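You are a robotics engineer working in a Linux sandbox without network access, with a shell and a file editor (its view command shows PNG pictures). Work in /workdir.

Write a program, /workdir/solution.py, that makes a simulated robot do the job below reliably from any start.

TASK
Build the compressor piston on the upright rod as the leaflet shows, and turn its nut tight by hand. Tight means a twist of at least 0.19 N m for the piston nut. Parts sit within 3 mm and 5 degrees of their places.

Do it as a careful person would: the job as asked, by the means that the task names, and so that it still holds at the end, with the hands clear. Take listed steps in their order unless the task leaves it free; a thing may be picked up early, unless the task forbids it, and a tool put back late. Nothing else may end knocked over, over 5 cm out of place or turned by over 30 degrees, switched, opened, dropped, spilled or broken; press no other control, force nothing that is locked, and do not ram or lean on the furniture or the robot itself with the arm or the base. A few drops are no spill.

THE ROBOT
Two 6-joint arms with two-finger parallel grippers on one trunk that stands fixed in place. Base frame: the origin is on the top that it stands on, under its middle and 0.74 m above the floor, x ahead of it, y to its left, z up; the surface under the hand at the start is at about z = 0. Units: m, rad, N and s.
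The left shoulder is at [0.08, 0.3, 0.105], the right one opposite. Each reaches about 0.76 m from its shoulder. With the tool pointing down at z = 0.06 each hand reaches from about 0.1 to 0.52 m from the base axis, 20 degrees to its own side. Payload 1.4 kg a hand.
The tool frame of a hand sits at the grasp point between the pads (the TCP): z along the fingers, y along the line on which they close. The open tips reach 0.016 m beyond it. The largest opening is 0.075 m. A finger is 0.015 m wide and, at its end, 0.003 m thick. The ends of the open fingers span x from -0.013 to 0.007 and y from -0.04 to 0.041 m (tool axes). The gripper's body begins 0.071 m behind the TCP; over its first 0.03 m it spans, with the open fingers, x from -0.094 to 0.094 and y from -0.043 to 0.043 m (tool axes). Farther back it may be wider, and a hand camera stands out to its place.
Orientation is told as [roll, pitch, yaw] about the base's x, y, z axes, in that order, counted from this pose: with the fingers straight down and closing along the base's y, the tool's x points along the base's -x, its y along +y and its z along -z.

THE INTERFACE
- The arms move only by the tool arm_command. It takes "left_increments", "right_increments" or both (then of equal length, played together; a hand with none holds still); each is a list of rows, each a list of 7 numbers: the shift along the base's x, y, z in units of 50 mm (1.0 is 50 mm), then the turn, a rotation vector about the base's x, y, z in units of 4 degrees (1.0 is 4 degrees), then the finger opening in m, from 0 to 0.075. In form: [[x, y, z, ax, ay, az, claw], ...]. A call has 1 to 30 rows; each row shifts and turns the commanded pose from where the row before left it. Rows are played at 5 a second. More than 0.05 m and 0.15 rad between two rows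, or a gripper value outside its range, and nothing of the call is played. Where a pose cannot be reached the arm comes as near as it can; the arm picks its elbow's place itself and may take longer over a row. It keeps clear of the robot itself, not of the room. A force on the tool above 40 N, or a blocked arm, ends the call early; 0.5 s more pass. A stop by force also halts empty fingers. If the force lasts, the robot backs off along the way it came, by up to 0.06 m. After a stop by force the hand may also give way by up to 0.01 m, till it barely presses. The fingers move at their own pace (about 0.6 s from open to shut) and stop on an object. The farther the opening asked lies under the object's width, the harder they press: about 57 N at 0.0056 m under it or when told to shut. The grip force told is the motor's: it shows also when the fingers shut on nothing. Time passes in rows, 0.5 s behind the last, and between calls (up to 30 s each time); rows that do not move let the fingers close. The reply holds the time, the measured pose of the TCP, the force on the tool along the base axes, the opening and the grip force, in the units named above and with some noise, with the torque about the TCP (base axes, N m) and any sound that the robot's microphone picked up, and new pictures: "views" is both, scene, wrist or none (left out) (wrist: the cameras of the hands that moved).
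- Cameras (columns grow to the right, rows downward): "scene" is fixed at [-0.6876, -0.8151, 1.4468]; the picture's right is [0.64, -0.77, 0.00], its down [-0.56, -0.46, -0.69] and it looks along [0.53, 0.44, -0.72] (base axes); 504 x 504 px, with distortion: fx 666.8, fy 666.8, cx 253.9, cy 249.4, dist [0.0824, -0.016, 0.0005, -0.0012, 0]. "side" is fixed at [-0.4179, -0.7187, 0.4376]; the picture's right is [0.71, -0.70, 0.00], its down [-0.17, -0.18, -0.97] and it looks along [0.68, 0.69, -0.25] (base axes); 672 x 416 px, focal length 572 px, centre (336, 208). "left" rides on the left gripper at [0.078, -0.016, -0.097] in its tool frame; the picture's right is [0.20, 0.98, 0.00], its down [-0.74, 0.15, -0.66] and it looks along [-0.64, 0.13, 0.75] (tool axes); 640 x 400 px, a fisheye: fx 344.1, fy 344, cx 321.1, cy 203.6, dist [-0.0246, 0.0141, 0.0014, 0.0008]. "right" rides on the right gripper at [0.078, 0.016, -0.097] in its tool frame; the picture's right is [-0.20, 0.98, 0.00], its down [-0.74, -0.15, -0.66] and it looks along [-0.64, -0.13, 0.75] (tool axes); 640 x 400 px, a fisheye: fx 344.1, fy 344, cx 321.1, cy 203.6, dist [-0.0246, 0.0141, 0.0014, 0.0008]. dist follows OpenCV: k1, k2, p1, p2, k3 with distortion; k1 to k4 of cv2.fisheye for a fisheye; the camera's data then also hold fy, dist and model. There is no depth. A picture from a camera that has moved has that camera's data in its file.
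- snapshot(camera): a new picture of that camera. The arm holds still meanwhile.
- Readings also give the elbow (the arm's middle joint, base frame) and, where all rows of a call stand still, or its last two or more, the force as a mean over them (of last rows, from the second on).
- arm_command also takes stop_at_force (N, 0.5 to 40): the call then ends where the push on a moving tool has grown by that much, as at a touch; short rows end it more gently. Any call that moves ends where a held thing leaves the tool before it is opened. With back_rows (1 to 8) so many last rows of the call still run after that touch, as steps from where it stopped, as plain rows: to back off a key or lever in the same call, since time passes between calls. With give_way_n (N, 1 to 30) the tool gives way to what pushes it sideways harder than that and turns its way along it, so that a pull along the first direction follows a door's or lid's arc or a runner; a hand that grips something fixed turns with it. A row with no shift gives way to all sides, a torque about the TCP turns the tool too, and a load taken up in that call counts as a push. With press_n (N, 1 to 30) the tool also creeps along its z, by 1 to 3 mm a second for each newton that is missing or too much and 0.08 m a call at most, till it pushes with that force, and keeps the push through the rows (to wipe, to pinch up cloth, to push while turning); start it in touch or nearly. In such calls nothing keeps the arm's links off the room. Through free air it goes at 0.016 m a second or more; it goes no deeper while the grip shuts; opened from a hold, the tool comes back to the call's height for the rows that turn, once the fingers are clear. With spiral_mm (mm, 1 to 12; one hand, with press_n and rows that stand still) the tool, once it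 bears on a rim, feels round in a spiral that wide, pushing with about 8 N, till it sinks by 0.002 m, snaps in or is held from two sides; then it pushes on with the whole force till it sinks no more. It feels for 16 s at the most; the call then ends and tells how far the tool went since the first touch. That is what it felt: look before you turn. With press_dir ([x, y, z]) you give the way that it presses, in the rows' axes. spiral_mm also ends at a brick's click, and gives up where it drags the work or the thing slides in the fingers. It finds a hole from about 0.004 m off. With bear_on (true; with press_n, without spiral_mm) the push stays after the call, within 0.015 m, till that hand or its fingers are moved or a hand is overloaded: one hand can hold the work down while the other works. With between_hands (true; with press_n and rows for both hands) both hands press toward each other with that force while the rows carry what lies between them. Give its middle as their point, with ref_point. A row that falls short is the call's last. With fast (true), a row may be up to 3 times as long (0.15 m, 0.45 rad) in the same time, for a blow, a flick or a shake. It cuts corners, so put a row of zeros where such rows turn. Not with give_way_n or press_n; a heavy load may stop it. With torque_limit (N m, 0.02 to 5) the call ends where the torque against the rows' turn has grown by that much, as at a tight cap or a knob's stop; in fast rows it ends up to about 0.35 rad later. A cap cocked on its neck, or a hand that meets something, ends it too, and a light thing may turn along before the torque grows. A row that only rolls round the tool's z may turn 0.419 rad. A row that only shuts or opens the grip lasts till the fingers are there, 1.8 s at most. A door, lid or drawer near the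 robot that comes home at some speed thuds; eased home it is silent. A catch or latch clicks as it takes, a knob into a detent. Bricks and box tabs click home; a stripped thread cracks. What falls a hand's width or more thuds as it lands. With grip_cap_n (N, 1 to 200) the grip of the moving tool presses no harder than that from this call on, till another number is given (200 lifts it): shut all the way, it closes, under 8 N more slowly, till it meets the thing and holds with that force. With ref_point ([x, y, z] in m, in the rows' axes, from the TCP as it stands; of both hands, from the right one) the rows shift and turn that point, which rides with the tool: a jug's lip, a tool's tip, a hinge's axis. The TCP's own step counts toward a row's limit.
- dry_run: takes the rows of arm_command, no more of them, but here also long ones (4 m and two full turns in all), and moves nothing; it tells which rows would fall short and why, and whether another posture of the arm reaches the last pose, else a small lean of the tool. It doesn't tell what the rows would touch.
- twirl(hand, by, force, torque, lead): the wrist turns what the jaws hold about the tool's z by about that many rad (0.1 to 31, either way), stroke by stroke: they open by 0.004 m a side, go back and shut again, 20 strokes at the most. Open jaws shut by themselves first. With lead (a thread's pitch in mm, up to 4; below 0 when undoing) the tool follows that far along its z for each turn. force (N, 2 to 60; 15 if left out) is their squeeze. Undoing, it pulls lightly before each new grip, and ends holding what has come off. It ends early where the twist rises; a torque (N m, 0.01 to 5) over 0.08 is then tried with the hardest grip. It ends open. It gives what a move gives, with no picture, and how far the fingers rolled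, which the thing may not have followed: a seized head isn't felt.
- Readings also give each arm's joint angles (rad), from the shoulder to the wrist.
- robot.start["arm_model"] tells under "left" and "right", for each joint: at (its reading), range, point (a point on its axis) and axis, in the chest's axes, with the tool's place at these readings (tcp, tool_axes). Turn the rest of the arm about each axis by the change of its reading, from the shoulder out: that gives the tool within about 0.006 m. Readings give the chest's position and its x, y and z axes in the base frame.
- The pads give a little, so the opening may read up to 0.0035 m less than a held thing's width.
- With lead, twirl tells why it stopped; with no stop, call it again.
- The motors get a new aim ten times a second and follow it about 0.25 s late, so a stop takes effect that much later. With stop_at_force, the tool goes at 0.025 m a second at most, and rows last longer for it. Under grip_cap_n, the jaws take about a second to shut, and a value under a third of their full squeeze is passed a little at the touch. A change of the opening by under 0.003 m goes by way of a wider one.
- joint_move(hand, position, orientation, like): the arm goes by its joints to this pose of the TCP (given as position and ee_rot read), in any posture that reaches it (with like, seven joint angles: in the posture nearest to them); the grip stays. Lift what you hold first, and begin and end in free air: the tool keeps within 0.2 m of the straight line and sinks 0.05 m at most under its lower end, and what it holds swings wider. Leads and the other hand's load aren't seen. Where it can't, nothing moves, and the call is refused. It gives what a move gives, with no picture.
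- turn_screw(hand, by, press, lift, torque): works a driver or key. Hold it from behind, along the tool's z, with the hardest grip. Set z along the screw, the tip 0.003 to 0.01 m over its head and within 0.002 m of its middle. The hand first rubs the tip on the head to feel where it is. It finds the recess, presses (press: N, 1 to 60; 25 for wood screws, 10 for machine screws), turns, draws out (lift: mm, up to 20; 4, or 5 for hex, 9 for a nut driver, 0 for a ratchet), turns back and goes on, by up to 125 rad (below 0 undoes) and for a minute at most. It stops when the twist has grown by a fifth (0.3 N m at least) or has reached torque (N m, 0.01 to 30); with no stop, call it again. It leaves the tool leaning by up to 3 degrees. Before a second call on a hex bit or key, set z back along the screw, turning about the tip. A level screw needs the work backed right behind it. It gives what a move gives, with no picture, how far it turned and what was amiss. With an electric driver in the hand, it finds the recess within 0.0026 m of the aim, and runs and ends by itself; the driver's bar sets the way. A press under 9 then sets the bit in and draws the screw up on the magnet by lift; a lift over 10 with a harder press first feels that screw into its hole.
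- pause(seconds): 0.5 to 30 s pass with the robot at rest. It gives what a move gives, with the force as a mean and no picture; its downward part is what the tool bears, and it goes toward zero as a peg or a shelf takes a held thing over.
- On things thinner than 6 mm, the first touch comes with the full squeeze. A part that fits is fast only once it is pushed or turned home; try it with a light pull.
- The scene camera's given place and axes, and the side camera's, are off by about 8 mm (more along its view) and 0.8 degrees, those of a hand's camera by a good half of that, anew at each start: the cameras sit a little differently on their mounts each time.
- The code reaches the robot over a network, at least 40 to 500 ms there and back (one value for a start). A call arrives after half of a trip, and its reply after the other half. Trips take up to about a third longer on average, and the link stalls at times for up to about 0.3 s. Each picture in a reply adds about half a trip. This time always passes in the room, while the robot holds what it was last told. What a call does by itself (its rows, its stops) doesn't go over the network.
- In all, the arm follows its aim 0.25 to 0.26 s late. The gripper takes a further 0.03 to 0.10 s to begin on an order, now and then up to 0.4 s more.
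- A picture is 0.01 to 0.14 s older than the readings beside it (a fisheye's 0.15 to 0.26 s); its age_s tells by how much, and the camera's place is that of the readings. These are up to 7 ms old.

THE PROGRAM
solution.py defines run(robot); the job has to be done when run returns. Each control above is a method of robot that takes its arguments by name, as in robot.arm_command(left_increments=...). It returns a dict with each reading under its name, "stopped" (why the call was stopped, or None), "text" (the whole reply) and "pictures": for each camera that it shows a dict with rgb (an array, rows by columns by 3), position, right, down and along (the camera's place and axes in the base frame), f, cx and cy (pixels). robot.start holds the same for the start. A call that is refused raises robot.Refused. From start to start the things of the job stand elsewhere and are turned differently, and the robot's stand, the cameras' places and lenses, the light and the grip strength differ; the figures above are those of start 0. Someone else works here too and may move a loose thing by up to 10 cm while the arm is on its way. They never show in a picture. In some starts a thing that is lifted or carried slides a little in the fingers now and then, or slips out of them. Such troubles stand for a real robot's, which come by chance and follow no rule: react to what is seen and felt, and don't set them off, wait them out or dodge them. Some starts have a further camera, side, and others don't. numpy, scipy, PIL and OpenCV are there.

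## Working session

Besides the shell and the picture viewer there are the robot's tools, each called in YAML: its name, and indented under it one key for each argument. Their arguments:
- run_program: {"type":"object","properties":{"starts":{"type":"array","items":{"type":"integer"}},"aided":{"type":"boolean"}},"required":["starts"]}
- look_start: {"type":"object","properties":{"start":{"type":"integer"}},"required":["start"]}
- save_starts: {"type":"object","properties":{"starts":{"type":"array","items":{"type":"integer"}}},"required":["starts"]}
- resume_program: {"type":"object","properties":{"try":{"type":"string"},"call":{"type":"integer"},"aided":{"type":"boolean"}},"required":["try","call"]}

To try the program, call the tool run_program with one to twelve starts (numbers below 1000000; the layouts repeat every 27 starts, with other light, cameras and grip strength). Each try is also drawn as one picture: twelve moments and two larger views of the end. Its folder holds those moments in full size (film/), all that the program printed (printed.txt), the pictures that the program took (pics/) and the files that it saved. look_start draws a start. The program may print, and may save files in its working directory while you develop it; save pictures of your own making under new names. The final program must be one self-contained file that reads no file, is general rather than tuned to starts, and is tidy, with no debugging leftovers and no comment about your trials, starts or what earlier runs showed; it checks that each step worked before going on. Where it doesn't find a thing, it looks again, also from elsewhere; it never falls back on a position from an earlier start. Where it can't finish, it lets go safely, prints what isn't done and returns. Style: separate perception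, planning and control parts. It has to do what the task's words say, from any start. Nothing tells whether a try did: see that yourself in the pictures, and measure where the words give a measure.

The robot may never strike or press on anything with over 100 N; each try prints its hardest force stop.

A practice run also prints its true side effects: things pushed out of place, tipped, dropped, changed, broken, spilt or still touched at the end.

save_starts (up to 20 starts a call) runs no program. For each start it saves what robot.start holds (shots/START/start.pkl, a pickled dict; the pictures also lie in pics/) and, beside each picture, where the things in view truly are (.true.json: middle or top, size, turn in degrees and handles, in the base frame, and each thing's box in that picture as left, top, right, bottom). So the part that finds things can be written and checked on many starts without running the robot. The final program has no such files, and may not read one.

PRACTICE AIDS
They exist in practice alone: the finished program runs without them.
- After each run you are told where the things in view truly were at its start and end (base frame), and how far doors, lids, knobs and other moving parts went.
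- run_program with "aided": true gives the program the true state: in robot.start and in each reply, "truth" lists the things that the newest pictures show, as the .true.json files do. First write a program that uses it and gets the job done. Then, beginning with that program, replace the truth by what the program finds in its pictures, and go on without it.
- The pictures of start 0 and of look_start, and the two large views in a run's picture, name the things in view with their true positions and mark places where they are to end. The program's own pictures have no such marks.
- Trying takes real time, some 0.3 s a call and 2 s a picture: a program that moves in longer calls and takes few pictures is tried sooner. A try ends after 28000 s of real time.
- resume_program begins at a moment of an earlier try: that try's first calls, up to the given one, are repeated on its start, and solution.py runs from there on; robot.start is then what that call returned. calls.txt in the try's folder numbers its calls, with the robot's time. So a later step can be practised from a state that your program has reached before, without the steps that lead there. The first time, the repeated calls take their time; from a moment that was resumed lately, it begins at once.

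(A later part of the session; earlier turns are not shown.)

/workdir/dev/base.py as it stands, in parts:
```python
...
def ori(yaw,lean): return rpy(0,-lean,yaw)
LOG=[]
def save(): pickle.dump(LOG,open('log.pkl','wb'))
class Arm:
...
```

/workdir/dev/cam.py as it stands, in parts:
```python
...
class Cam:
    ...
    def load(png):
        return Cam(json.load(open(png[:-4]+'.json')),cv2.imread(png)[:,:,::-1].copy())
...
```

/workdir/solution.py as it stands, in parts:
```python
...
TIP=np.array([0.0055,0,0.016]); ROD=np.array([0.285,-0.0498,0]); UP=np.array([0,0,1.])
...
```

```bash
cd /workdir; cat > dev/t1.py <<'E'
import sys,pickle; sys.path.insert(0,'dev')
from shapes import *
L=pickle.load(open('runs/005_start0/log.pkl','rb'))
prev=None
for i,r in enumerate(L):
    if r.get('pictures'):
        s=[(t['name'],t['centre'][:2]) for t in r['truth'] if t['name'] in('rider band','short carrier') and t['centre'][0]>0.22]
        if s!=prev: print(i,r['time_s'],list(r['pictures']),s)
        prev=s
print([l for l in L[42]['text'].split('\n') if 'reach' in l or 'angles' in l]); print(L[53]['stopped'])
ims=[L[i]['pictures'][list(L[i]['pictures'])[0]]['rgb'][::-1,::-1,::-1] for i in (10,12,17,18,35,40) if L[i].get('pictures')]
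print(len(ims)); ims+=[0*ims[0]]*(6-len(ims))
cv2.imwrite('dev/t.png',np.vstack([np.hstack(ims[:3]),np.hstack(ims[3:6])]))
E
python3 dev/t1.py
```

```text
0 0.0 ['scene', 'right', 'left', 'side'] [('rider band', [0.256, -0.178]), ('short carrier', [0.406, -0.105]), ('short carrier', [0.408, -0.235])]
42 56.7 ['right'] [('rider band', [0.375, -0.147]), ('short carrier', [0.411, -0.1]), ('short carrier', [0.408, -0.235])]
70 94.2 ['right'] [('rider band', [0.375, -0.147]), ('short carrier', [0.411, -0.1]), ('short carrier', [0.456, -0.234])]
['left_joint angles: [0.998, -0.344, 0.0, 2.04, 0.845, 1.583, 0.042]', 'right_joint angles: [0.689, -0.606, 0.0, 2.761, 0.325, 1.84, 0.271]', "right hand out of reach, approached as far as the arm can: row 1 (row 1: the arm would meet the robot's body; short by 0.028 m and 0.0 rad)"]
stopped in row 5 (right hand): the force on the tool passed its limit at 40 N (the readings are from after the stop); the commanded pose is now the measured one
6
```

View /workdir/dev/t.png

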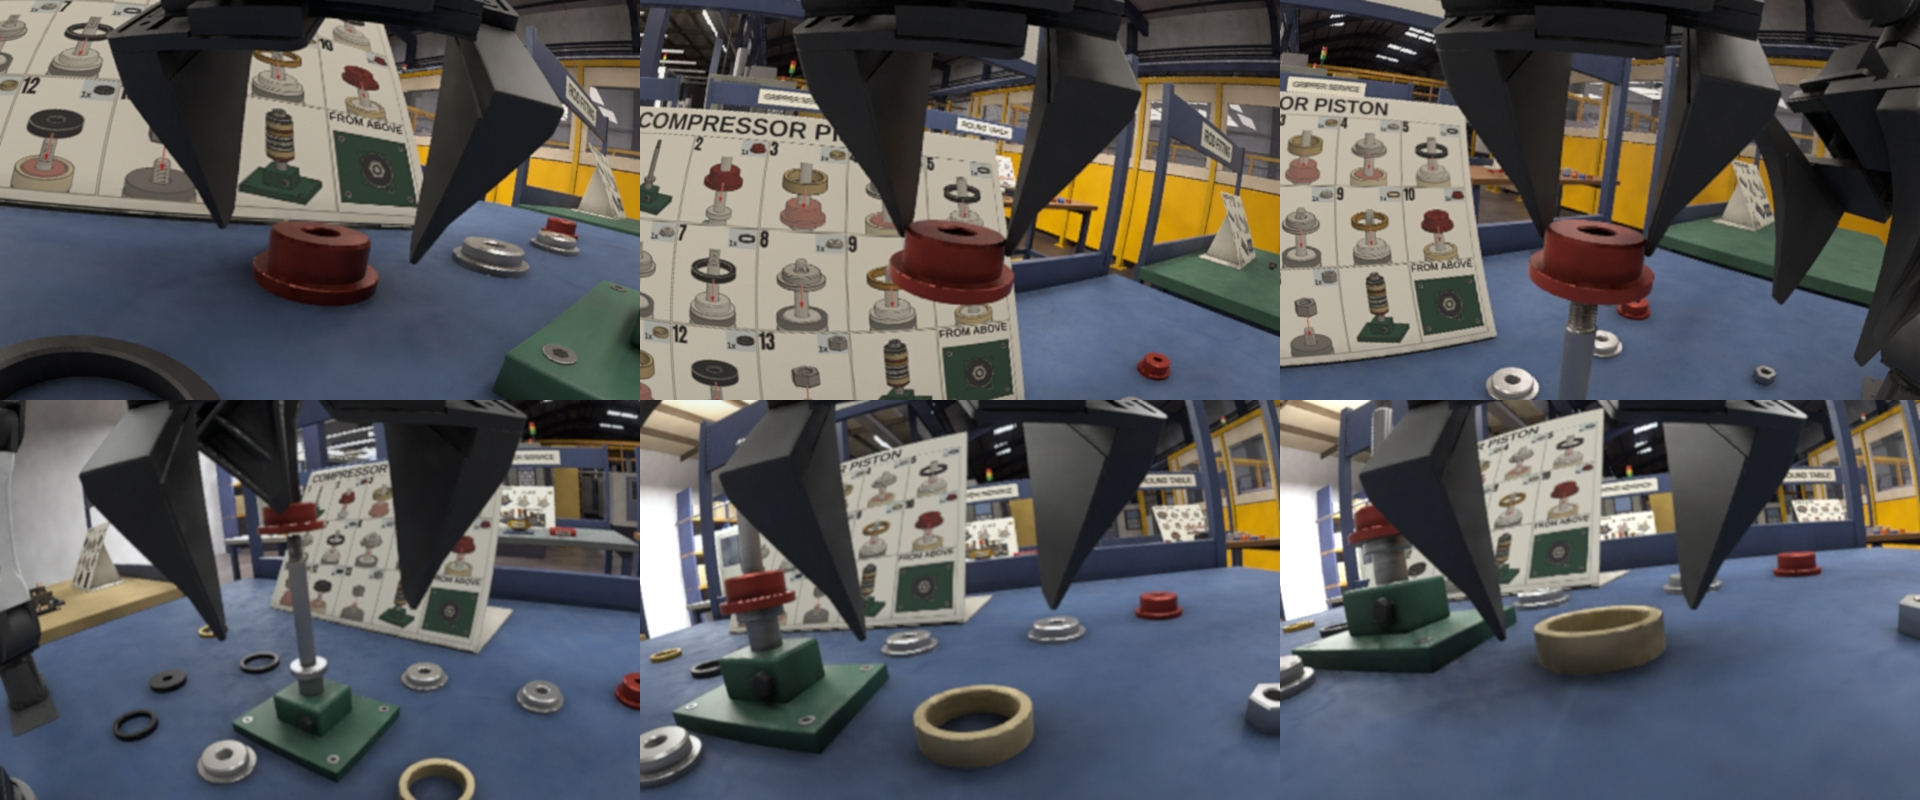

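```bash
cd /workdir
cat > dev/exp2.py <<'E'
def both(robot,arms,poses,views='wrist',hold=1):
    rows=[]
    n=max(len(a.rows(p,R,0.075,step=0.04,ang=0.14)) for a,(p,R) in zip(arms,poses))
    kw={}
    for a,(p,R) in zip(arms,poses):
        d=np.array(p)-a.cp; rv=Rot.from_matrix(R@a.cR.T).as_rotvec()
        kw[a.side+'_increments']=[[float(v) for v in (*(d/n/0.05),*(np.degrees(rv)/n/4),0.075)]]*n+[[0,0,0,0,0,0,0.075]]*hold
        a.cp=np.array(p); a.cR=R
    r=robot.arm_command(views=views,**kw); LOG.append(dict(r,side='both'))
    for a in arms: a.r=r
    print([l for l in r['text'].split('\n') if 'reach' in l],r['stopped'],[np.round((a.p-a.cp)*1000) for a in arms])
def run(robot):
    LOG.append(dict(robot.start,side='start'))
    L=Arm(robot,'left'); Rr=Arm(robot,'right')
    for az,r,z,lean,dy in [(0.3,0.3,0.17,0.2,0),(0.4,0.19,0.16,0,0.1),(-0.15,0.17,0.14,-0.05,0),(-0.7,0.17,0.16,0.05,0),(-1.1,0.17,0.15,0,-0.5),(-0.75,0.22,0.24,0.4,0),(-0.2,0.3,0.22,0.35,0),(0.2,0.36,0.08,0.6,0)]:
        both(robot,(L,Rr),[([0.06+r*np.cos(az),sg*(0.3+r*np.sin(az)),z],ori(sg*(az+dy),lean)) for sg in (1,-1)])
    if abs(robot.start['pictures']['scene']['position'][0]+0.6876)<0.001:
        out=[]
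        for lean in (0,0.3,0.6,0.73):
          for dy in (0,0.5,1.0,-0.5):
            for z in (0.02,0.08,0.2):
                rows=L.rows([0.42,0.3,z],ori(dy,lean),0.075,step=1,ang=3)
                rows+=[[-0.2,0,0,0,0,0,0.075]]*29
                t=robot.dry_run(left_increments=[[float(v) for v in r] for r in rows])
                out.append((lean,dy,z,t['text']))
        pickle.dump(out,open('dry.pkl','wb')); print(t); print(out[20])
    save()
E
(cat dev/base.py dev/exp2.py) > solution.py
```

```text
(no output)
```

run_program:
  starts: [0,1,2,3,4,5,8,10,11,12,14,17]
  aided: true

```text
start 0: the program ran to its end; ended at 23 s after 56 calls; force stops 0; side effects: none; picture: runs/006_start0/film.png
truly, at the start (base frame, m): tall carrier middle [0.418, 0.012, 0.01], turned -158.0 degrees; rider band middle [0.256, -0.178, 0.007], turned 163.0 degrees; short carrier middle [0.2, -0.024, 0.007], turned -172.0 degrees; sealing ring middle [0.168, 0.098, 0.004], turned 91.0 degrees; short carrier middle [0.406, -0.105, 0.007], turned 146.0 degrees; sealing ring middle [0.349, 0.096, 0.004], turned -121.0 degrees; short carrier middle [0.408, -0.235, 0.007], turned -79.0 degrees; breaker ring middle [0.394, 0.267, 0.004], turned -23.0 degrees; tall carrier middle [0.44, -0.346, 0.01], turned -171.0 degrees; rider band middle [0.089, -0.103, 0.007], turned 33.0 degrees; end plate middle [0.244, 0.16, 0.005], turned 91.0 degrees; piston nut middle [0.225, -0.311, 0.007], turned 5.0 degrees; leaflet middle [0.61, 0.054, 0.133], turned -97.0 degrees
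truly, at the end (base frame, m): tall carrier middle [0.418, 0.012, 0.01], turned -158.0 degrees; short carrier middle [0.2, -0.024, 0.007], turned -172.0 degrees; sealing ring middle [0.168, 0.098, 0.004], turned 91.0 degrees; short carrier middle [0.406, -0.105, 0.007], turned 146.0 degrees; sealing ring middle [0.349, 0.096, 0.004], turned -121.0 degrees; short carrier middle [0.408, -0.235, 0.007], turned -79.0 degrees; breaker ring middle [0.394, 0.267, 0.004], turned -23.0 degrees; tall carrier middle [0.44, -0.346, 0.01], turned -171.0 degrees; rider band middle [0.089, -0.103, 0.007], turned 33.0 degrees; end plate middle [0.244, 0.16, 0.005], turned 91.0 degrees; piston nut middle [0.225, -0.311, 0.007], turned 5.0 degrees; leaflet middle [0.61, 0.054, 0.133], turned -97.0 degrees
ool turned by [0.175, -0.087, 0.175] rad about the base axes)', 'left hand would fall short': 'row 26, 27, 28, 29, 30 (row 26: joint 4 at its end (1 is at the shoulder); short by 0.012 m and 0.0 rad; no clear posture reaches the last pose from here; it does with the tool turned by [0.175, -0.087, 0.175] rad about the base axes)', 'truth': [{'name': 'tall carrier', 'centre': [0.418, 0.012, 0.01], 'size': [0.05, 0.05, 0.02], 'yaw': -158.0, 'tilt': 0, 'foot_top_z': [0.0, 0.02]}, {'name': 'rider band', 'centre': [0.256, -0.178, 0.007], 'size': [0.052, 0.052, 0.014], 'yaw': 163.0, 'tilt': 0, 'foot_top_z': [0.0, 0.014]}, {'name': 'short carrier', 'centre': [0.2, -0.024, 0.007], 'size': [0.05, 0.05, 0.013], 'yaw': -172.0, 'tilt': 0, 'foot_top_z': [0.0, 0.013]}, {'name': 'sealing ring', 'centre': [0.168, 0.098, 0.004], 'size': [0.052, 0.052, 0.008], 'yaw': 91.0, 'tilt': 0, 'foot_top_z': [0.0, 0.008]}, {'name': 'short carrier', 'centre': [0.406, -0.105, 0.007], 'size': [0.05, 0.05, 0.013], 'yaw':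 146.0, 'tilt': 0, 'foot_top_z': [0.0, 0.013]}, {'name': 'sealing ring', 'centre': [0.349, 0.096, 0.004], 'size': [0.052, 0.052, 0.008], 'yaw': -121.0, 'tilt': 0, 'foot_top_z': [0.0, 0.008]}, {'name': 'short carrier', 'centre': [0.408, -0.235, 0.007], 'size': [0.05, 0.05, 0.013], 'yaw': -79.0, 'tilt': 0, 'foot_top_z': [0.0, 0.013]}, {'name': 'breaker ring', 'centre': [0.394, 0.267, 0.004], 'size': [0.052, 0.052, 0.008], 'yaw': -23.0, 'tilt': 0, 'foot_top_z': [0.0, 0.008]}, {'name': 'tall carrier', 'centre': [0.44, -0.346, 0.01], 'size': [0.05, 0.05, 0.02], 'yaw': -171.0, 'tilt': 0, 'foot_top_z': [0.0, 0.02]}, {'name': 'rider band', 'centre': [0.089, -0.103, 0.007], 'size': [0.052, 0.052, 0.014], 'yaw': 33.0, 'tilt': 0, 'foot_top_z': [0.0, 0.014]}, {'name': 'end plate', 'centre': [0.244, 0.16, 0.005], 'size': [0.05, 0.05, 0.009], 'yaw': 91.0, 'tilt': 0, 'foot_top_z': [0.0, 0.009]}, {'name': 'piston nut', 'centre': [0.225, -0.311, 0.007], 'size': [0.028, 0.024, 0.013], 'yaw': 5.0, 'tilt': 0, 'foot_top_z': [0.0, 0.013]}, {'name': 'leaflet', 'centre': [0.61, 0.054, 0.133], 'size': [0.42, 0.193, 0.265], 'yaw': -97.0, 'tilt': 0, 'foot_top_z': [0.0, 0.265]}], 'pictures': {}}
(0.3, 1.0, 0.2, 'left hand would fall short: row 19, 20, 21, 22, 23, 24, 25, 26, 27, 28, 29, 30 (row 19: joint 4 at its end (1 is at the shoulder); short by 0.009 m and 0.0 rad; no clear posture reaches the last pose from here; it does with the tool turned by [0.122, -0.506, -0.105] rad about the base axes)')

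start 1: the program ran to its end; ended at 15 s after 8 calls; force stops 0; side effects: none; picture: runs/006_start1/film.png
truly, at the start (base frame, m): tall carrier middle [0.22, 0.092, 0.01], turned -87.0 degrees; rider band middle [0.136, -0.169, 0.007], turned 171.0 degrees; short carrier middle [0.451, -0.148, 0.007], turned 5.0 degrees; sealing ring middle [0.313, 0.093, 0.004], turned -170.0 degrees; short carrier middle [0.458, 0.023, 0.007], turned 53.0 degrees; sealing ring middle [0.299, -0.345, 0.004], turned -31.0 degrees; short carrier middle [0.175, 0.012, 0.007], turned -147.0 degrees; breaker ring middle [0.469, 0.133, 0.004], turned 28.0 degrees; tall carrier middle [0.267, -0.201, 0.01], turned 0.0 degrees; rider band middle [0.405, 0.307, 0.007], turned -11.0 degrees; end plate middle [0.144, 0.27, 0.005], turned 178.0 degrees; piston nut middle [0.409, -0.259, 0.007], turned -177.0 degrees; leaflet middle [0.623, -0.031, 0.133], turned -90.0 degrees
truly, at the end (base frame, m): tall carrier middle [0.22, 0.092, 0.01], turned -87.0 degrees; rider band middle [0.136, -0.169, 0.007], turned 171.0 degrees; short carrier middle [0.451, -0.148, 0.007], turned 5.0 degrees; sealing ring middle [0.313, 0.093, 0.004], turned -170.0 degrees; short carrier middle [0.458, 0.023, 0.007], turned 53.0 degrees; sealing ring middle [0.299, -0.345, 0.004], turned -31.0 degrees; short carrier middle [0.175, 0.012, 0.007], turned -147.0 degrees; breaker ring middle [0.469, 0.133, 0.004], turned 28.0 degrees; tall carrier middle [0.267, -0.201, 0.01], turned 0.0 degrees; rider band middle [0.405, 0.307, 0.007], turned -11.0 degrees; end plate middle [0.144, 0.27, 0.005], turned 178.0 degrees; piston nut middle [0.409, -0.259, 0.007], turned -177.0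 degrees; leaflet middle [0.623, -0.031, 0.133], turned -90.0 degrees
[] None [array([ 1., -0., -2.]), array([ 2., -1., -2.])]
[] None [array([0., 0., 0.]), array([ 2., -1.,  0.])]
[] None [array([-0.,  1.,  1.]), array([-1.,  1.,  1.])]
[] None [array([-2.,  0., -1.]), array([-0., -1., -2.])]
[] None [array([-1., -0.,  1.]), array([ 1., -0.,  2.])]
[] None [array([-1.,  1., -1.]), array([-2.,  1.,  0.])]
[] None [array([-2.,  0.,  0.]), array([-4.,  1., -1.])]
[] None [array([-0., -1.,  3.]), array([ 1., -1.,  4.])]

start 2: the program ran to its end; ended at 16 s after 8 calls; force stops 0; side effects: none; picture: runs/006_start2/film.png
truly, at the start (base frame, m): tall carrier middle [0.489, 0.119, 0.01], turned 143.0 degrees; rider band middle [0.212, 0.135, 0.007], turned -143.0 degrees; short carrier middle [0.184, -0.056, 0.007], turned -25.0 degrees; sealing ring middle [0.214, 0.236, 0.004], turned 97.0 degrees; short carrier middle [0.332, 0.374, 0.007], turned 29.0 degrees; sealing ring middle [0.297, -0.164, 0.004], turned -175.0 degrees; short carrier middle [0.432, -0.049, 0.007], turned 85.0 degrees; breaker ring middle [0.527, 0.363, 0.004], turned -78.0 degrees; tall carrier middle [0.461, -0.161, 0.01], turned 120.0 degrees; rider band middle [0.429, 0.229, 0.007], turned 145.0 degrees; end plate middle [0.303, 0.272, 0.005], turned -13.0 degrees; piston nut middle [0.342, -0.07, 0.007], turned 73.0 degrees; leaflet middle [0.666, 0.097, 0.133], turned -92.0 degrees
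truly, at the end (base frame, m): tall carrier middle [0.489, 0.119, 0.01], turned 143.0 degrees; rider band middle [0.212, 0.135, 0.007], turned -143.0 degrees; short carrier middle [0.184, -0.056, 0.007], turned -25.0 degrees; sealing ring middle [0.214, 0.236, 0.004], turned 97.0 degrees; short carrier middle [0.332, 0.374, 0.007], turned 29.0 degrees; sealing ring middle [0.297, -0.164, 0.004], turned -175.0 degrees; short carrier middle [0.432, -0.049, 0.007], turned 85.0 degrees; breaker ring middle [0.527, 0.363, 0.004], turned -78.0 degrees; tall carrier middle [0.461, -0.161, 0.01], turned 120.0 degrees; rider band middle [0.429, 0.229, 0.007], turned 145.0 degrees; end plate middle [0.303, 0.272, 0.005], turned -13.0 degrees; piston nut middle [0.342, -0.07, 0.007], turned 73.0 degrees; leaflet middle [0.666, 0.097, 0.133], turned -92.0 degrees
[] None [array([-1., -0.,  0.]), array([ 0.,  0., -0.])]
[] None [array([ 1.,  0., -0.]), array([ 2., -1.,  1.])]
[] None [array([-1., -2.,  2.]), array([0., 1., 2.])]
[] None [array([-1.,  1., -0.]), array([-0., -0., -1.])]
[] None [array([-0., -0.,  1.]), array([-1., -1., -0.])]
[] None [array([-2., -0.,  1.]), array([-2., -1., -2.])]
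[] None [array([-3.,  2., -0.]), array([-2.,  0.,  1.])]
[] None [array([-0., -0.,  3.]), array([ 1., -0.,  2.])]

start 3: the program ran to its end; ended at 17 s after 8 calls; force stops 0; side effects: none; picture: runs/006_start3/film.png
truly, at the start (base frame, m): tall carrier middle [0.418, 0.278, 0.01], turned -89.0 degrees; rider band middle [0.522, -0.074, 0.007], turned 97.0 degrees; short carrier middle [0.224, 0.062, 0.007], turned -53.0 degrees; sealing ring middle [0.289, -0.129, 0.004], turned -100.0 degrees; short carrier middle [0.499, 0.216, 0.007], turned 46.0 degrees; sealing ring middle [0.167, 0.145, 0.004], turned 5.0 degrees; short carrier middle [0.426, -0.055, 0.007], turned 156.0 degrees; breaker ring middle [0.455, 0.024, 0.004], turned -84.0 degrees; tall carrier middle [0.495, 0.122, 0.01], turned 18.0 degrees; rider band middle [0.373, -0.234, 0.007], turned -131.0 degrees; end plate middle [0.309, 0.306, 0.005], turned 174.0 degrees; piston nut middle [0.474, -0.142, 0.007], turned 5.0 degrees; leaflet middle [0.672, 0.004, 0.133], turned -91.0 degrees
truly, at the end (base frame, m): tall carrier middle [0.418, 0.278, 0.01], turned -89.0 degrees; rider band middle [0.522, -0.074, 0.007], turned 97.0 degrees; short carrier middle [0.224, 0.062, 0.007], turned -53.0 degrees; sealing ring middle [0.289, -0.129, 0.004], turned -100.0 degrees; short carrier middle [0.499, 0.216, 0.007], turned 46.0 degrees; sealing ring middle [0.167, 0.145, 0.004], turned 5.0 degrees; short carrier middle [0.426, -0.055, 0.007], turned 156.0 degrees; breaker ring middle [0.455, 0.024, 0.004], turned -84.0 degrees; tall carrier middle [0.495, 0.122, 0.01], turned 18.0 degrees; rider band middle [0.373, -0.234, 0.007], turned -131.0 degrees;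 end plate middle [0.309, 0.306, 0.005], turned 174.0 degrees; piston nut middle [0.474, -0.142, 0.007], turned 5.0 degrees; leaflet middle [0.672, 0.004, 0.133], turned -91.0 degrees
[] None [array([ 1., -0., -4.]), array([-2., -1., -1.])]
[] None [array([ 1.,  1., -2.]), array([3., 3., 1.])]
[] None [array([-2.,  0.,  1.]), array([ 0., -0.,  1.])]
[] None [array([ 1., -1., -1.]), array([-2., -1., -2.])]
[] None [array([ 1.,  0., -0.]), array([ 0., -1.,  1.])]
[] None [array([-2., -1., -1.]), array([-3.,  0., -2.])]
[] None [array([-1., -1., -1.]), array([-5., -0., -1.])]
[] None [array([-2., -3.,  5.]), array([-1., -2.,  3.])]

start 4: the program ran to its end; ended at 19 s after 8 calls; force stops 0; side effects: none; picture: runs/006_start4/film.png
truly, at the start (base frame, m): tall carrier middle [0.248, 0.015, 0.01], turned 95.0 degrees; rider band middle [0.477, 0.07, 0.007], turned -151.0 degrees; short carrier middle [0.161, -0.005, 0.007], turned 91.0 degrees; sealing ring middle [0.207, 0.182, 0.004], turned 66.0 degrees; short carrier middle [0.455, 0.206, 0.007], turned 169.0 degrees; sealing ring middle [0.182, -0.084, 0.004], turned 167.0 degrees; short carrier middle [0.337, -0.129, 0.007], turned -81.0 degrees; breaker ring middle [0.464, -0.043, 0.004], turned -117.0 degrees; tall carrier middle [0.347, 0.231, 0.01], turned -147.0 degrees; rider band middle [0.432, 0.333, 0.007], turned 114.0 degrees; end plate middle [0.538, 0.385, 0.005], turned 59.0 degrees; piston nut middle [0.401, -0.251, 0.007], turned 136.0 degrees; leaflet middle [0.661, -0.024, 0.133], turned -87.0 degrees
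truly, at the end (base frame, m): tall carrier middle [0.248, 0.015, 0.01], turned 95.0 degrees; rider band middle [0.477, 0.07, 0.007], turned -151.0 degrees; short carrier middle [0.161, -0.005, 0.007], turned 91.0 degrees; sealing ring middle [0.207, 0.182, 0.004], turned 66.0 degrees; short carrier middle [0.455, 0.206, 0.007], turned 169.0 degrees; sealing ring middle [0.182, -0.084, 0.004], turned 167.0 degrees; short carrier middle [0.337, -0.129, 0.007], turned -81.0 degrees; breaker ring middle [0.464, -0.043, 0.004], turned -117.0 degrees; tall carrier middle [0.347, 0.231, 0.01], turned -147.0 degrees; rider band middle [0.432, 0.333, 0.007], turned 114.0 degrees; end plate middle [0.538, 0.385, 0.005], turned 59.0 degrees; piston nut middle [0.401, -0.251, 0.007], turned 136.0 degrees; leaflet middle [0.661, -0.024, 0.133], turned -87.0 degrees
[] None [array([-2.,  1.,  0.]), array([-2., -2.,  0.])]
[] None [array([0., 1., 0.]), array([ 1., -2., -0.])]
[] None [array([-0., -1.,  1.]), array([1., 0., 2.])]
[] None [array([-1., -1., -2.]), array([ 0.,  1., -1.])]
[] None [array([-2., -1.,  1.]), array([-1., -1.,  1.])]
[] None [array([0., 0., 0.]), array([-2., -1., -1.])]
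[] None [array([-2., -2., -1.]), array([-3.,  0.,  1.])]
[] None [array([2., 1., 2.]), array([-1., -2.,  6.])]

start 5: the program ran to its end; ended at 20 s after 8 calls; force stops 0; side effects: none; picture: runs/006_start5/film.png
truly, at the start (base frame, m): tall carrier middle [0.254, -0.103, 0.01], turned -39.0 degrees; rider band middle [0.137, -0.105, 0.007], turned -26.0 degrees; short carrier middle [0.437, 0.111, 0.007], turned -125.0 degrees; sealing ring middle [0.22, 0.092, 0.004], turned 165.0 degrees; short carrier middle [0.489, -0.133, 0.007], turned -164.0 degrees; sealing ring middle [0.244, -0.329, 0.004], turned -135.0 degrees; short carrier middle [0.377, -0.146, 0.007], turned 43.0 degrees; breaker ring middle [0.096, 0.007, 0.004], turned -31.0 degrees; tall carrier middle [0.408, -0.347, 0.01], turned 72.0 degrees; rider band middle [0.483, -0.01, 0.007], turned 175.0 degrees; end plate middle [0.304, 0.202, 0.005], turned -106.0 degrees; piston nut middle [0.453, -0.254, 0.007], turned -118.0 degrees; leaflet middle [0.671, 0.011, 0.133], turned -93.0 degrees
truly, at the end (base frame, m): tall carrier middle [0.254, -0.103, 0.01], turned -39.0 degrees; rider band middle [0.137, -0.105, 0.007], turned -26.0 degrees; short carrier middle [0.437, 0.111, 0.007], turned -125.0 degrees; sealing ring middle [0.22, 0.092, 0.004], turned 165.0 degrees; short carrier middle [0.489, -0.133, 0.007], turned -164.0 degrees; sealing ring middle [0.244, -0.329, 0.004], turned -135.0 degrees; short carrier middle [0.377, -0.146, 0.007], turned 43.0 degrees; breaker ring middle [0.096, 0.007, 0.004], turned -31.0 degrees; tall carrier middle [0.408, -0.347, 0.01], turned 72.0 degrees; rider band middle [0.483, -0.01, 0.007], turned 175.0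 degrees; end plate middle [0.304, 0.202, 0.005], turned -106.0 degrees; piston nut middle [0.453, -0.254, 0.007], turned -118.0 degrees; leaflet middle [0.671, 0.011, 0.133], turned -93.0 degrees
[] None [array([ 1., -2., -0.]), array([ 0.,  1., -2.])]
[] None [array([ 3., -0., -1.]), array([0., 0., 0.])]
[] None [array([-1., -1.,  2.]), array([-0.,  1.,  1.])]
[] None [array([ 0., -1.,  0.]), array([ 0.,  1., -0.])]
[] None [array([0., 0., 1.]), array([0., 1., 2.])]
[] None [array([-2.,  0.,  1.]), array([-1.,  1., -0.])]
[] None [array([-2., -1.,  2.]), array([-2.,  1., -1.])]
[] None [array([ 1., -2.,  4.]), array([-1.,  1.,  3.])]

start 8: the program ran to its end; ended at 17 s after 8 calls; force stops 0; side effects: none; picture: runs/006_start8/film.png
truly, at the start (base frame, m): tall carrier middle [0.475, 0.111, 0.01], turned -113.0 degrees; rider band middle [0.355, -0.212, 0.007], turned 77.0 degrees; short carrier middle [0.256, -0.184, 0.007], turned -150.0 degrees; sealing ring middle [0.282, 0.194, 0.004], turned -100.0 degrees; short carrier middle [0.441, 0.225, 0.007], turned -165.0 degrees; sealing ring middle [0.397, -0.316, 0.004], turned 165.0 degrees; short carrier middle [0.437, -0.216, 0.007], turned 86.0 degrees; breaker ring middle [0.218, 0.281, 0.004], turned 97.0 degrees; tall carrier middle [0.441, 0.001, 0.01], turned 149.0 degrees; rider band middle [0.243, 0.038, 0.007], turned 89.0 degrees; end plate middle [0.162, -0.007, 0.005], turned -55.0 degrees; piston nut middle [0.242, -0.049, 0.007], turned -150.0 degrees; leaflet middle [0.645, -0.02, 0.133], turned -95.0 degrees
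truly, at the end (base frame, m): tall carrier middle [0.475, 0.111, 0.01], turned -113.0 degrees; rider band middle [0.355, -0.212, 0.007], turned 77.0 degrees; short carrier middle [0.256, -0.184, 0.007], turned -150.0 degrees; sealing ring middle [0.282, 0.194, 0.004], turned -100.0 degrees; short carrier middle [0.441, 0.225, 0.007], turned -165.0 degrees; sealing ring middle [0.397, -0.316, 0.004], turned 165.0 degrees; short carrier middle [0.437, -0.216, 0.007], turned 86.0 degrees; breaker ring middle [0.218, 0.281, 0.004], turned 97.0 degrees; tall carrier middle [0.441, 0.001, 0.01], turned 149.0 degrees; rider band middle [0.243, 0.038, 0.007], turned 89.0 degrees; end plate middle [0.162, -0.007, 0.005], turned -55.0 degrees; piston nut middle [0.242, -0.049, 0.007], turned -150.0 degrees; leaflet middle [0.645, -0.02, 0.133], turned -95.0 degrees
[] None [array([-1., -0., -2.]), array([ 1.,  0., -1.])]
[] None [array([ 1., -1., -1.]), array([ 1., -0., -1.])]
[] None [array([-0., -0.,  1.]), array([-0.,  1.,  1.])]
[] None [array([-0., -1., -1.]), array([-0.,  1., -2.])]
[] None [array([-0., -0.,  1.]), array([-0.,  0.,  1.])]
[] None [array([-2.,  1., -0.]), array([-1.,  0., -1.])]
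[] None [array([-1.,  0.,  1.]), array([-1.,  1.,  0.])]
[] None [array([ 1., -0.,  2.]), array([ 0., -1.,  4.])]

start 10: the program ran to its end; ended at 18 s after 8 calls; force stops 0; side effects: none; picture: runs/006_start10/film.png
truly, at the start (base frame, m): tall carrier middle [0.314, 0.12, 0.01], turned 121.0 degrees; rider band middle [0.567, -0.252, 0.007], turned 150.0 degrees; short carrier middle [0.461, -0.019, 0.007], turned 81.0 degrees; sealing ring middle [0.261, 0.33, 0.004], turned -140.0 degrees; short carrier middle [0.438, -0.134, 0.007], turned 154.0 degrees; sealing ring middle [0.32, -0.157, 0.004], turned -161.0 degrees; short carrier middle [0.364, -0.264, 0.007], turned 75.0 degrees; breaker ring middle [0.15, 0.133, 0.004], turned 131.0 degrees; tall carrier middle [0.225, -0.148, 0.01], turned -164.0 degrees; rider band middle [0.446, 0.065, 0.007], turned 94.0 degrees; end plate middle [0.159, 0.039, 0.005], turned 85.0 degrees; piston nut middle [0.324, -0.09, 0.007], turned -156.0 degrees; leaflet middle [0.641, 0.017, 0.133], turned -91.0 degrees
truly, at the end (base frame, m): tall carrier middle [0.314, 0.12, 0.01], turned 121.0 degrees; rider band middle [0.567, -0.252, 0.007], turned 150.0 degrees; short carrier middle [0.461, -0.019, 0.007], turned 81.0 degrees; sealing ring middle [0.261, 0.33, 0.004], turned -140.0 degrees; short carrier middle [0.438, -0.134, 0.007], turned 154.0 degrees; sealing ring middle [0.32, -0.157, 0.004], turned -161.0 degrees; short carrier middle [0.364, -0.264, 0.007], turned 75.0 degrees; breaker ring middle [0.15, 0.133, 0.004], turned 131.0 degrees; tall carrier middle [0.225, -0.148, 0.01], turned -164.0 degrees; rider band middle [0.446, 0.065, 0.007], turned 94.0 degrees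; end plate middle [0.159, 0.039, 0.005], turned 85.0 degrees; piston nut middle [0.324, -0.09, 0.007], turned -156.0 degrees; leaflet middle [0.641, 0.017, 0.133], turned -91.0 degrees
[] None [array([ 3., -1.,  0.]), array([ 1., -1.,  1.])]
[] None [array([ 2., -1., -1.]), array([-2., -0., -1.])]
[] None [array([-1., -1., -1.]), array([-2., -2.,  0.])]
[] None [array([ 0., -1., -3.]), array([-3., -0.,  1.])]
[] None [array([1., 0., 1.]), array([-1., -1.,  0.])]
[] None [array([-2.,  1.,  1.]), array([-1.,  1., -1.])]
[] None [array([-3., -4.,  0.]), array([-1.,  1., -0.])]
[] None [array([-0., -2.,  1.]), array([-1., -1.,  4.])]

start 11: the program ran to its end; ended at 17 s after 8 calls; force stops 0; side effects: none; picture: runs/006_start11/film.png
truly, at the start (base frame, m): tall carrier middle [0.398, 0.396, 0.01], turned -178.0 degrees; rider band middle [0.313, 0.023, 0.007], turned 83.0 degrees; short carrier middle [0.251, -0.123, 0.007], turned -91.0 degrees; sealing ring middle [0.177, 0.41, 0.004], turned -1.0 degrees; short carrier middle [0.444, 0.312, 0.007], turned -53.0 degrees; sealing ring middle [0.128, 0.167, 0.004], turned -119.0 degrees; short carrier middle [0.223, -0.022, 0.007], turned -17.0 degrees; breaker ring middle [0.312, 0.418, 0.004], turned 105.0 degrees; tall carrier middle [0.106, -0.081, 0.01], turned -150.0 degrees; rider band middle [0.461, 0.133, 0.007], turned 142.0 degrees; end plate middle [0.263, 0.107, 0.005], turned -27.0 degrees; piston nut middle [0.467, -0.029, 0.007], turned 51.0 degrees; leaflet middle [0.648, 0.103, 0.133], turned -89.0 degrees
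truly, at the end (base frame, m): tall carrier middle [0.398, 0.396, 0.01], turned -178.0 degrees; rider band middle [0.313, 0.023, 0.007], turned 83.0 degrees; short carrier middle [0.251, -0.123, 0.007], turned -91.0 degrees; sealing ring middle [0.177, 0.41, 0.004], turned -1.0 degrees; short carrier middle [0.444, 0.312, 0.007], turned -53.0 degrees; sealing ring middle [0.128, 0.167, 0.004], turned -119.0 degrees; short carrier middle [0.223, -0.022, 0.007], turned -17.0 degrees; breaker ring middle [0.312, 0.418, 0.004], turned 105.0 degrees; tall carrier middle [0.106, -0.081, 0.01], turned -150.0 degrees; rider band middle [0.461, 0.133, 0.007], turned 142.0 degrees; end plate middle [0.263, 0.107, 0.005], turned -27.0 degrees; piston nut middle [0.467, -0.029, 0.007], turned 51.0 degrees; leaflet middle [0.648, 0.103, 0.133], turned -89.0 degrees
[] None [array([ 1., -0.,  1.]), array([ 0.,  0., -1.])]
[] None [array([1., 1., 1.]), array([ 1., -2.,  3.])]
[] None [array([ 0., -0.,  2.]), array([ 0., -1.,  1.])]
[] None [array([-1., -0., -2.]), array([-1.,  0., -3.])]
[] None [array([ 0., -0.,  1.]), array([-0.,  1.,  1.])]
[] None [array([-1.,  1., -1.]), array([-0., -0.,  0.])]
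[] None [array([-2., -3., -1.]), array([-4., -0., -0.])]
[] None [array([ 2., -1.,  4.]), array([-2., -1.,  3.])]

start 12: the program ran to its end; ended at 19 s after 8 calls; force stops 0; side effects: none; picture: runs/006_start12/film.png
truly, at the start (base frame, m): tall carrier middle [0.155, 0.057, 0.01], turned 3.0 degrees; rider band middle [0.249, -0.086, 0.007], turned 176.0 degrees; short carrier middle [0.229, -0.212, 0.007], turned 90.0 degrees; sealing ring middle [-0.001, 0.115, 0.004], turned 16.0 degrees; short carrier middle [0.375, 0.321, 0.007], turned 90.0 degrees; sealing ring middle [0.335, 0.182, 0.004], turned 49.0 degrees; short carrier middle [0.356, -0.106, 0.007], turned 35.0 degrees; breaker ring middle [0.4, 0.03, 0.004], turned 10.0 degrees; tall carrier middle [0.365, -0.251, 0.01], turned 17.0 degrees; rider band middle [0.208, 0.35, 0.007], turned -154.0 degrees; end plate middle [0.426, 0.172, 0.005], turned -168.0 degrees; piston nut middle [0.495, -0.225, 0.007], turned -77.0 degrees; leaflet middle [0.615, 0.022, 0.133], turned -92.0 degrees
truly, at the end (base frame, m): tall carrier middle [0.155, 0.057, 0.01], turned 3.0 degrees; rider band middle [0.249, -0.086, 0.007], turned 176.0 degrees; short carrier middle [0.229, -0.212, 0.007], turned 90.0 degrees; sealing ring middle [-0.001, 0.115, 0.004], turned 16.0 degrees; short carrier middle [0.375, 0.321, 0.007], turned 90.0 degrees; sealing ring middle [0.335, 0.182, 0.004], turned 49.0 degrees; short carrier middle [0.356, -0.106, 0.007], turned 35.0 degrees; breaker ring middle [0.4, 0.03, 0.004], turned 10.0 degrees; tall carrier middle [0.365, -0.251, 0.01], turned 17.0 degrees; rider band middle [0.208, 0.35, 0.007], turned -154.0 degrees; end plate middle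 [0.426, 0.172, 0.005], turned -168.0 degrees; piston nut middle [0.495, -0.225, 0.007], turned -77.0 degrees; leaflet middle [0.615, 0.022, 0.133], turned -92.0 degrees
[] None [array([ 2.,  0., -3.]), array([-1., -1.,  1.])]
[] None [array([ 3.,  1., -2.]), array([-1., -0., -1.])]
[] None [array([-0.,  0.,  0.]), array([ 0.,  0., -0.])]
[] None [array([ 1.,  0., -2.]), array([-1., -1., -2.])]
[] None [array([-0., -0.,  2.]), array([ 1., -1.,  1.])]
[] None [array([-1.,  2., -0.]), array([-1.,  1.,  0.])]
[] None [array([-2., -2.,  1.]), array([-1.,  3.,  1.])]
[] None [array([-0., -1.,  4.]), array([-0., -0.,  3.])]

start 14: the program ran to its end; ended at 18 s after 8 calls; force stops 0; side effects: none; picture: runs/006_start14/film.png
truly, at the start (base frame, m): tall carrier middle [0.158, -0.007, 0.01], turned -3.0 degrees; rider band middle [0.201, -0.116, 0.007], turned -55.0 degrees; short carrier middle [0.442, 0.086, 0.007], turned -113.0 degrees; sealing ring middle [0.181, 0.242, 0.004], turned 59.0 degrees; short carrier middle [0.454, 0.405, 0.007], turned 107.0 degrees; sealing ring middle [0.484, -0.053, 0.004], turned -121.0 degrees; short carrier middle [0.327, -0.187, 0.007], turned -32.0 degrees; breaker ring middle [0.331, 0.325, 0.004], turned -51.0 degrees; tall carrier middle [0.35, 0.218, 0.01], turned 129.0 degrees; rider band middle [0.239, 0.007, 0.007], turned 86.0 degrees; end plate middle [0.456, 0.266, 0.005], turned 75.0 degrees; piston nut middle [0.472, -0.251, 0.007], turned 82.0 degrees; leaflet middle [0.648, -0.01, 0.133], turned -87.0 degrees
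truly, at the end (base frame, m): tall carrier middle [0.158, -0.007, 0.01], turned -3.0 degrees; rider band middle [0.201, -0.116, 0.007], turned -55.0 degrees; short carrier middle [0.442, 0.086, 0.007], turned -113.0 degrees; sealing ring middle [0.181, 0.242, 0.004], turned 59.0 degrees; short carrier middle [0.454, 0.405, 0.007], turned 107.0 degrees; sealing ring middle [0.484, -0.053, 0.004], turned -121.0 degrees; short carrier middle [0.327, -0.187, 0.007], turned -32.0 degrees; breaker ring middle [0.331, 0.325, 0.004], turned -51.0 degrees; tall carrier middle [0.35, 0.218, 0.01], turned 129.0 degrees; rider band middle [0.239, 0.007, 0.007], turned 86.0 degrees; end plate middle [0.456, 0.266, 0.005], turned 75.0 degrees; piston nut middle [0.472, -0.251, 0.007], turned 82.0 degrees; leaflet middle [0.648, -0.01, 0.133], turned -87.0 degrees
[] None [array([ 0., -0., -1.]), array([ 3., -1., -1.])]
[] None [array([ 2., -2., -0.]), array([ 2., -0.,  1.])]
[] None [array([ 0., -1.,  0.]), array([ 1., -0.,  2.])]
[] None [array([ 2.,  0., -1.]), array([-0.,  0., -1.])]
[] None [array([0., 0., 3.]), array([-0., -1.,  1.])]
[] None [array([-2.,  1.,  0.]), array([-2.,  0.,  1.])]
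[] None [array([-2., -3.,  2.]), array([-4.,  2.,  0.])]
[] None [array([-1., -1.,  2.]), array([-1., -1.,  2.])]

start 17: the program ran to its end; ended at 15 s after 8 calls; force stops 0; side effects: none; picture: runs/006_start17/film.png
truly, at the start (base frame, m): tall carrier middle [0.194, 0.133, 0.01], turned -33.0 degrees; rider band middle [0.212, -0.028, 0.007], turned -136.0 degrees; short carrier middle [0.323, 0.093, 0.007], turned 90.0 degrees; sealing ring middle [0.253, 0.3, 0.004], turned -163.0 degrees; short carrier middle [0.474, -0.057, 0.007], turned 134.0 degrees; sealing ring middle [0.131, -0.173, 0.004], turned 8.0 degrees; short carrier middle [0.3, -0.353, 0.007], turned 150.0 degrees; breaker ring middle [0.398, 0.277, 0.004], turned -158.0 degrees; tall carrier middle [0.354, -0.238, 0.01], turned -13.0 degrees; rider band middle [0.433, 0.079, 0.007], turned 32.0 degrees; end plate middle [0.517, 0.095, 0.005], turned -72.0 degrees; piston nut middle [0.541, -0.323, 0.007], turned 114.0 degrees; leaflet middle [0.68, -0.091, 0.133], turned -88.0 degrees
truly, at the end (base frame, m): tall carrier middle [0.194, 0.133, 0.01], turned -33.0 degrees; rider band middle [0.212, -0.028, 0.007], turned -136.0 degrees; short carrier middle [0.323, 0.093, 0.007], turned 90.0 degrees; sealing ring middle [0.253, 0.3, 0.004], turned -163.0 degrees; short carrier middle [0.474, -0.057, 0.007], turned 134.0 degrees; sealing ring middle [0.131, -0.173, 0.004], turned 8.0 degrees; short carrier middle [0.3, -0.353, 0.007], turned 150.0 degrees; breaker ring middle [0.398, 0.277, 0.004], turned -158.0 degrees; tall carrier middle [0.354, -0.238, 0.01], turned -13.0 degrees; rider band middle [0.433, 0.079, 0.007], turned 32.0 degrees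; end plate middle [0.517, 0.095, 0.005], turned -72.0 degrees; piston nut middle [0.541, -0.323, 0.007], turned 114.0 degrees; leaflet middle [0.68, -0.091, 0.133], turned -88.0 degrees
[] None [array([-3.,  1., -1.]), array([ 0., -2., -1.])]
[] None [array([-1.,  0.,  3.]), array([ 3., -2.,  2.])]
[] None [array([-2., -0.,  0.]), array([-2.,  1.,  0.])]
[] None [array([-2., -0., -0.]), array([-2., -1., -3.])]
[] None [array([-1., -0.,  1.]), array([-0.,  1.,  1.])]
[] None [array([-0.,  1., -0.]), array([-3., -0., -1.])]
[] None [array([-2., -0., -0.]), array([-3., -2.,  2.])]
[] None [array([ 1., -1.,  5.]), array([1., 1., 5.])]
```

```bash
cd /workdir; ls runs; cut -c1-900 runs/006_start0/printed.txt
```

```text
002_start1
003_start0
004_start0
005_start0
006_start0
006_start1
006_start10
006_start11
006_start12
006_start14
006_start17
006_start2
006_start3
006_start4
006_start5
006_start8
[] None [array([ 1.,  1., -2.]), array([-1., -1., -1.])]
[] None [array([2., 1., 0.]), array([ 0., -1., -2.])]
[] None [array([0., 1., 1.]), array([-0.,  1.,  1.])]
[] None [array([-0.,  1., -1.]), array([-1.,  1., -1.])]
[] None [array([-1.,  1.,  1.]), array([-0., -1.,  1.])]
[] None [array([-2., -1.,  0.]), array([-2., -0.,  0.])]
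[] None [array([-2., -1., -0.]), array([-3.,  0., -1.])]
[] None [array([2., 0., 3.]), array([-0.,  0.,  4.])]
{'stopped': None, 'text': 'left hand would fall short: row 26, 27, 28, 29, 30 (row 26: joint 4 at its end (1 is at the shoulder); short by 0.012 m and 0.0 rad; no clear posture reaches the last pose from here; it does with the tool turned by [0.175, -0.087, 0.175] rad about the base axes)', 'left hand would fall short': 'row 26, 27, 28, 29, 30 (row 26: joint 4 at its end (1 is at the shoulder); short by 0.012 m and 0.0 rad; no clear posture reaches the last pose from here; it does with the tool turned by [0.175, -0.087, 0.175] rad about the base axes)', 'truth': [{'name': 'tall carrier', 'centre': [0.418, 0.012, 0.01], 'size': [0.05, 0.05, 0.02], 'yaw': -158.0, 'tilt': 0, 'foot_top_z': [0.0, 0.02]}, {'name': 'rider band', 'centre': [0.256, -0.178, 0.007], 'size': [0.052, 0.052, 0.014], 'yaw': 163.0, 'tilt': 0, 'foot_top_z': [0.0, 0.014]}, {'name': 'short carrier', 'centre': [0.2, -0.024,
(0.3, 1.0, 0.2, 'left hand would fall short: row 19, 20, 21, 22, 23, 24, 25, 26, 27, 28, 29, 30 (row 19: joint 4 at its end (1 is at the shoulder); short by 0.009 m and 0.0 rad; no clear posture reaches the last pose from here; it does with the tool turned by [0.122, -0.506, -0.105] rad about the base axes)')
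```

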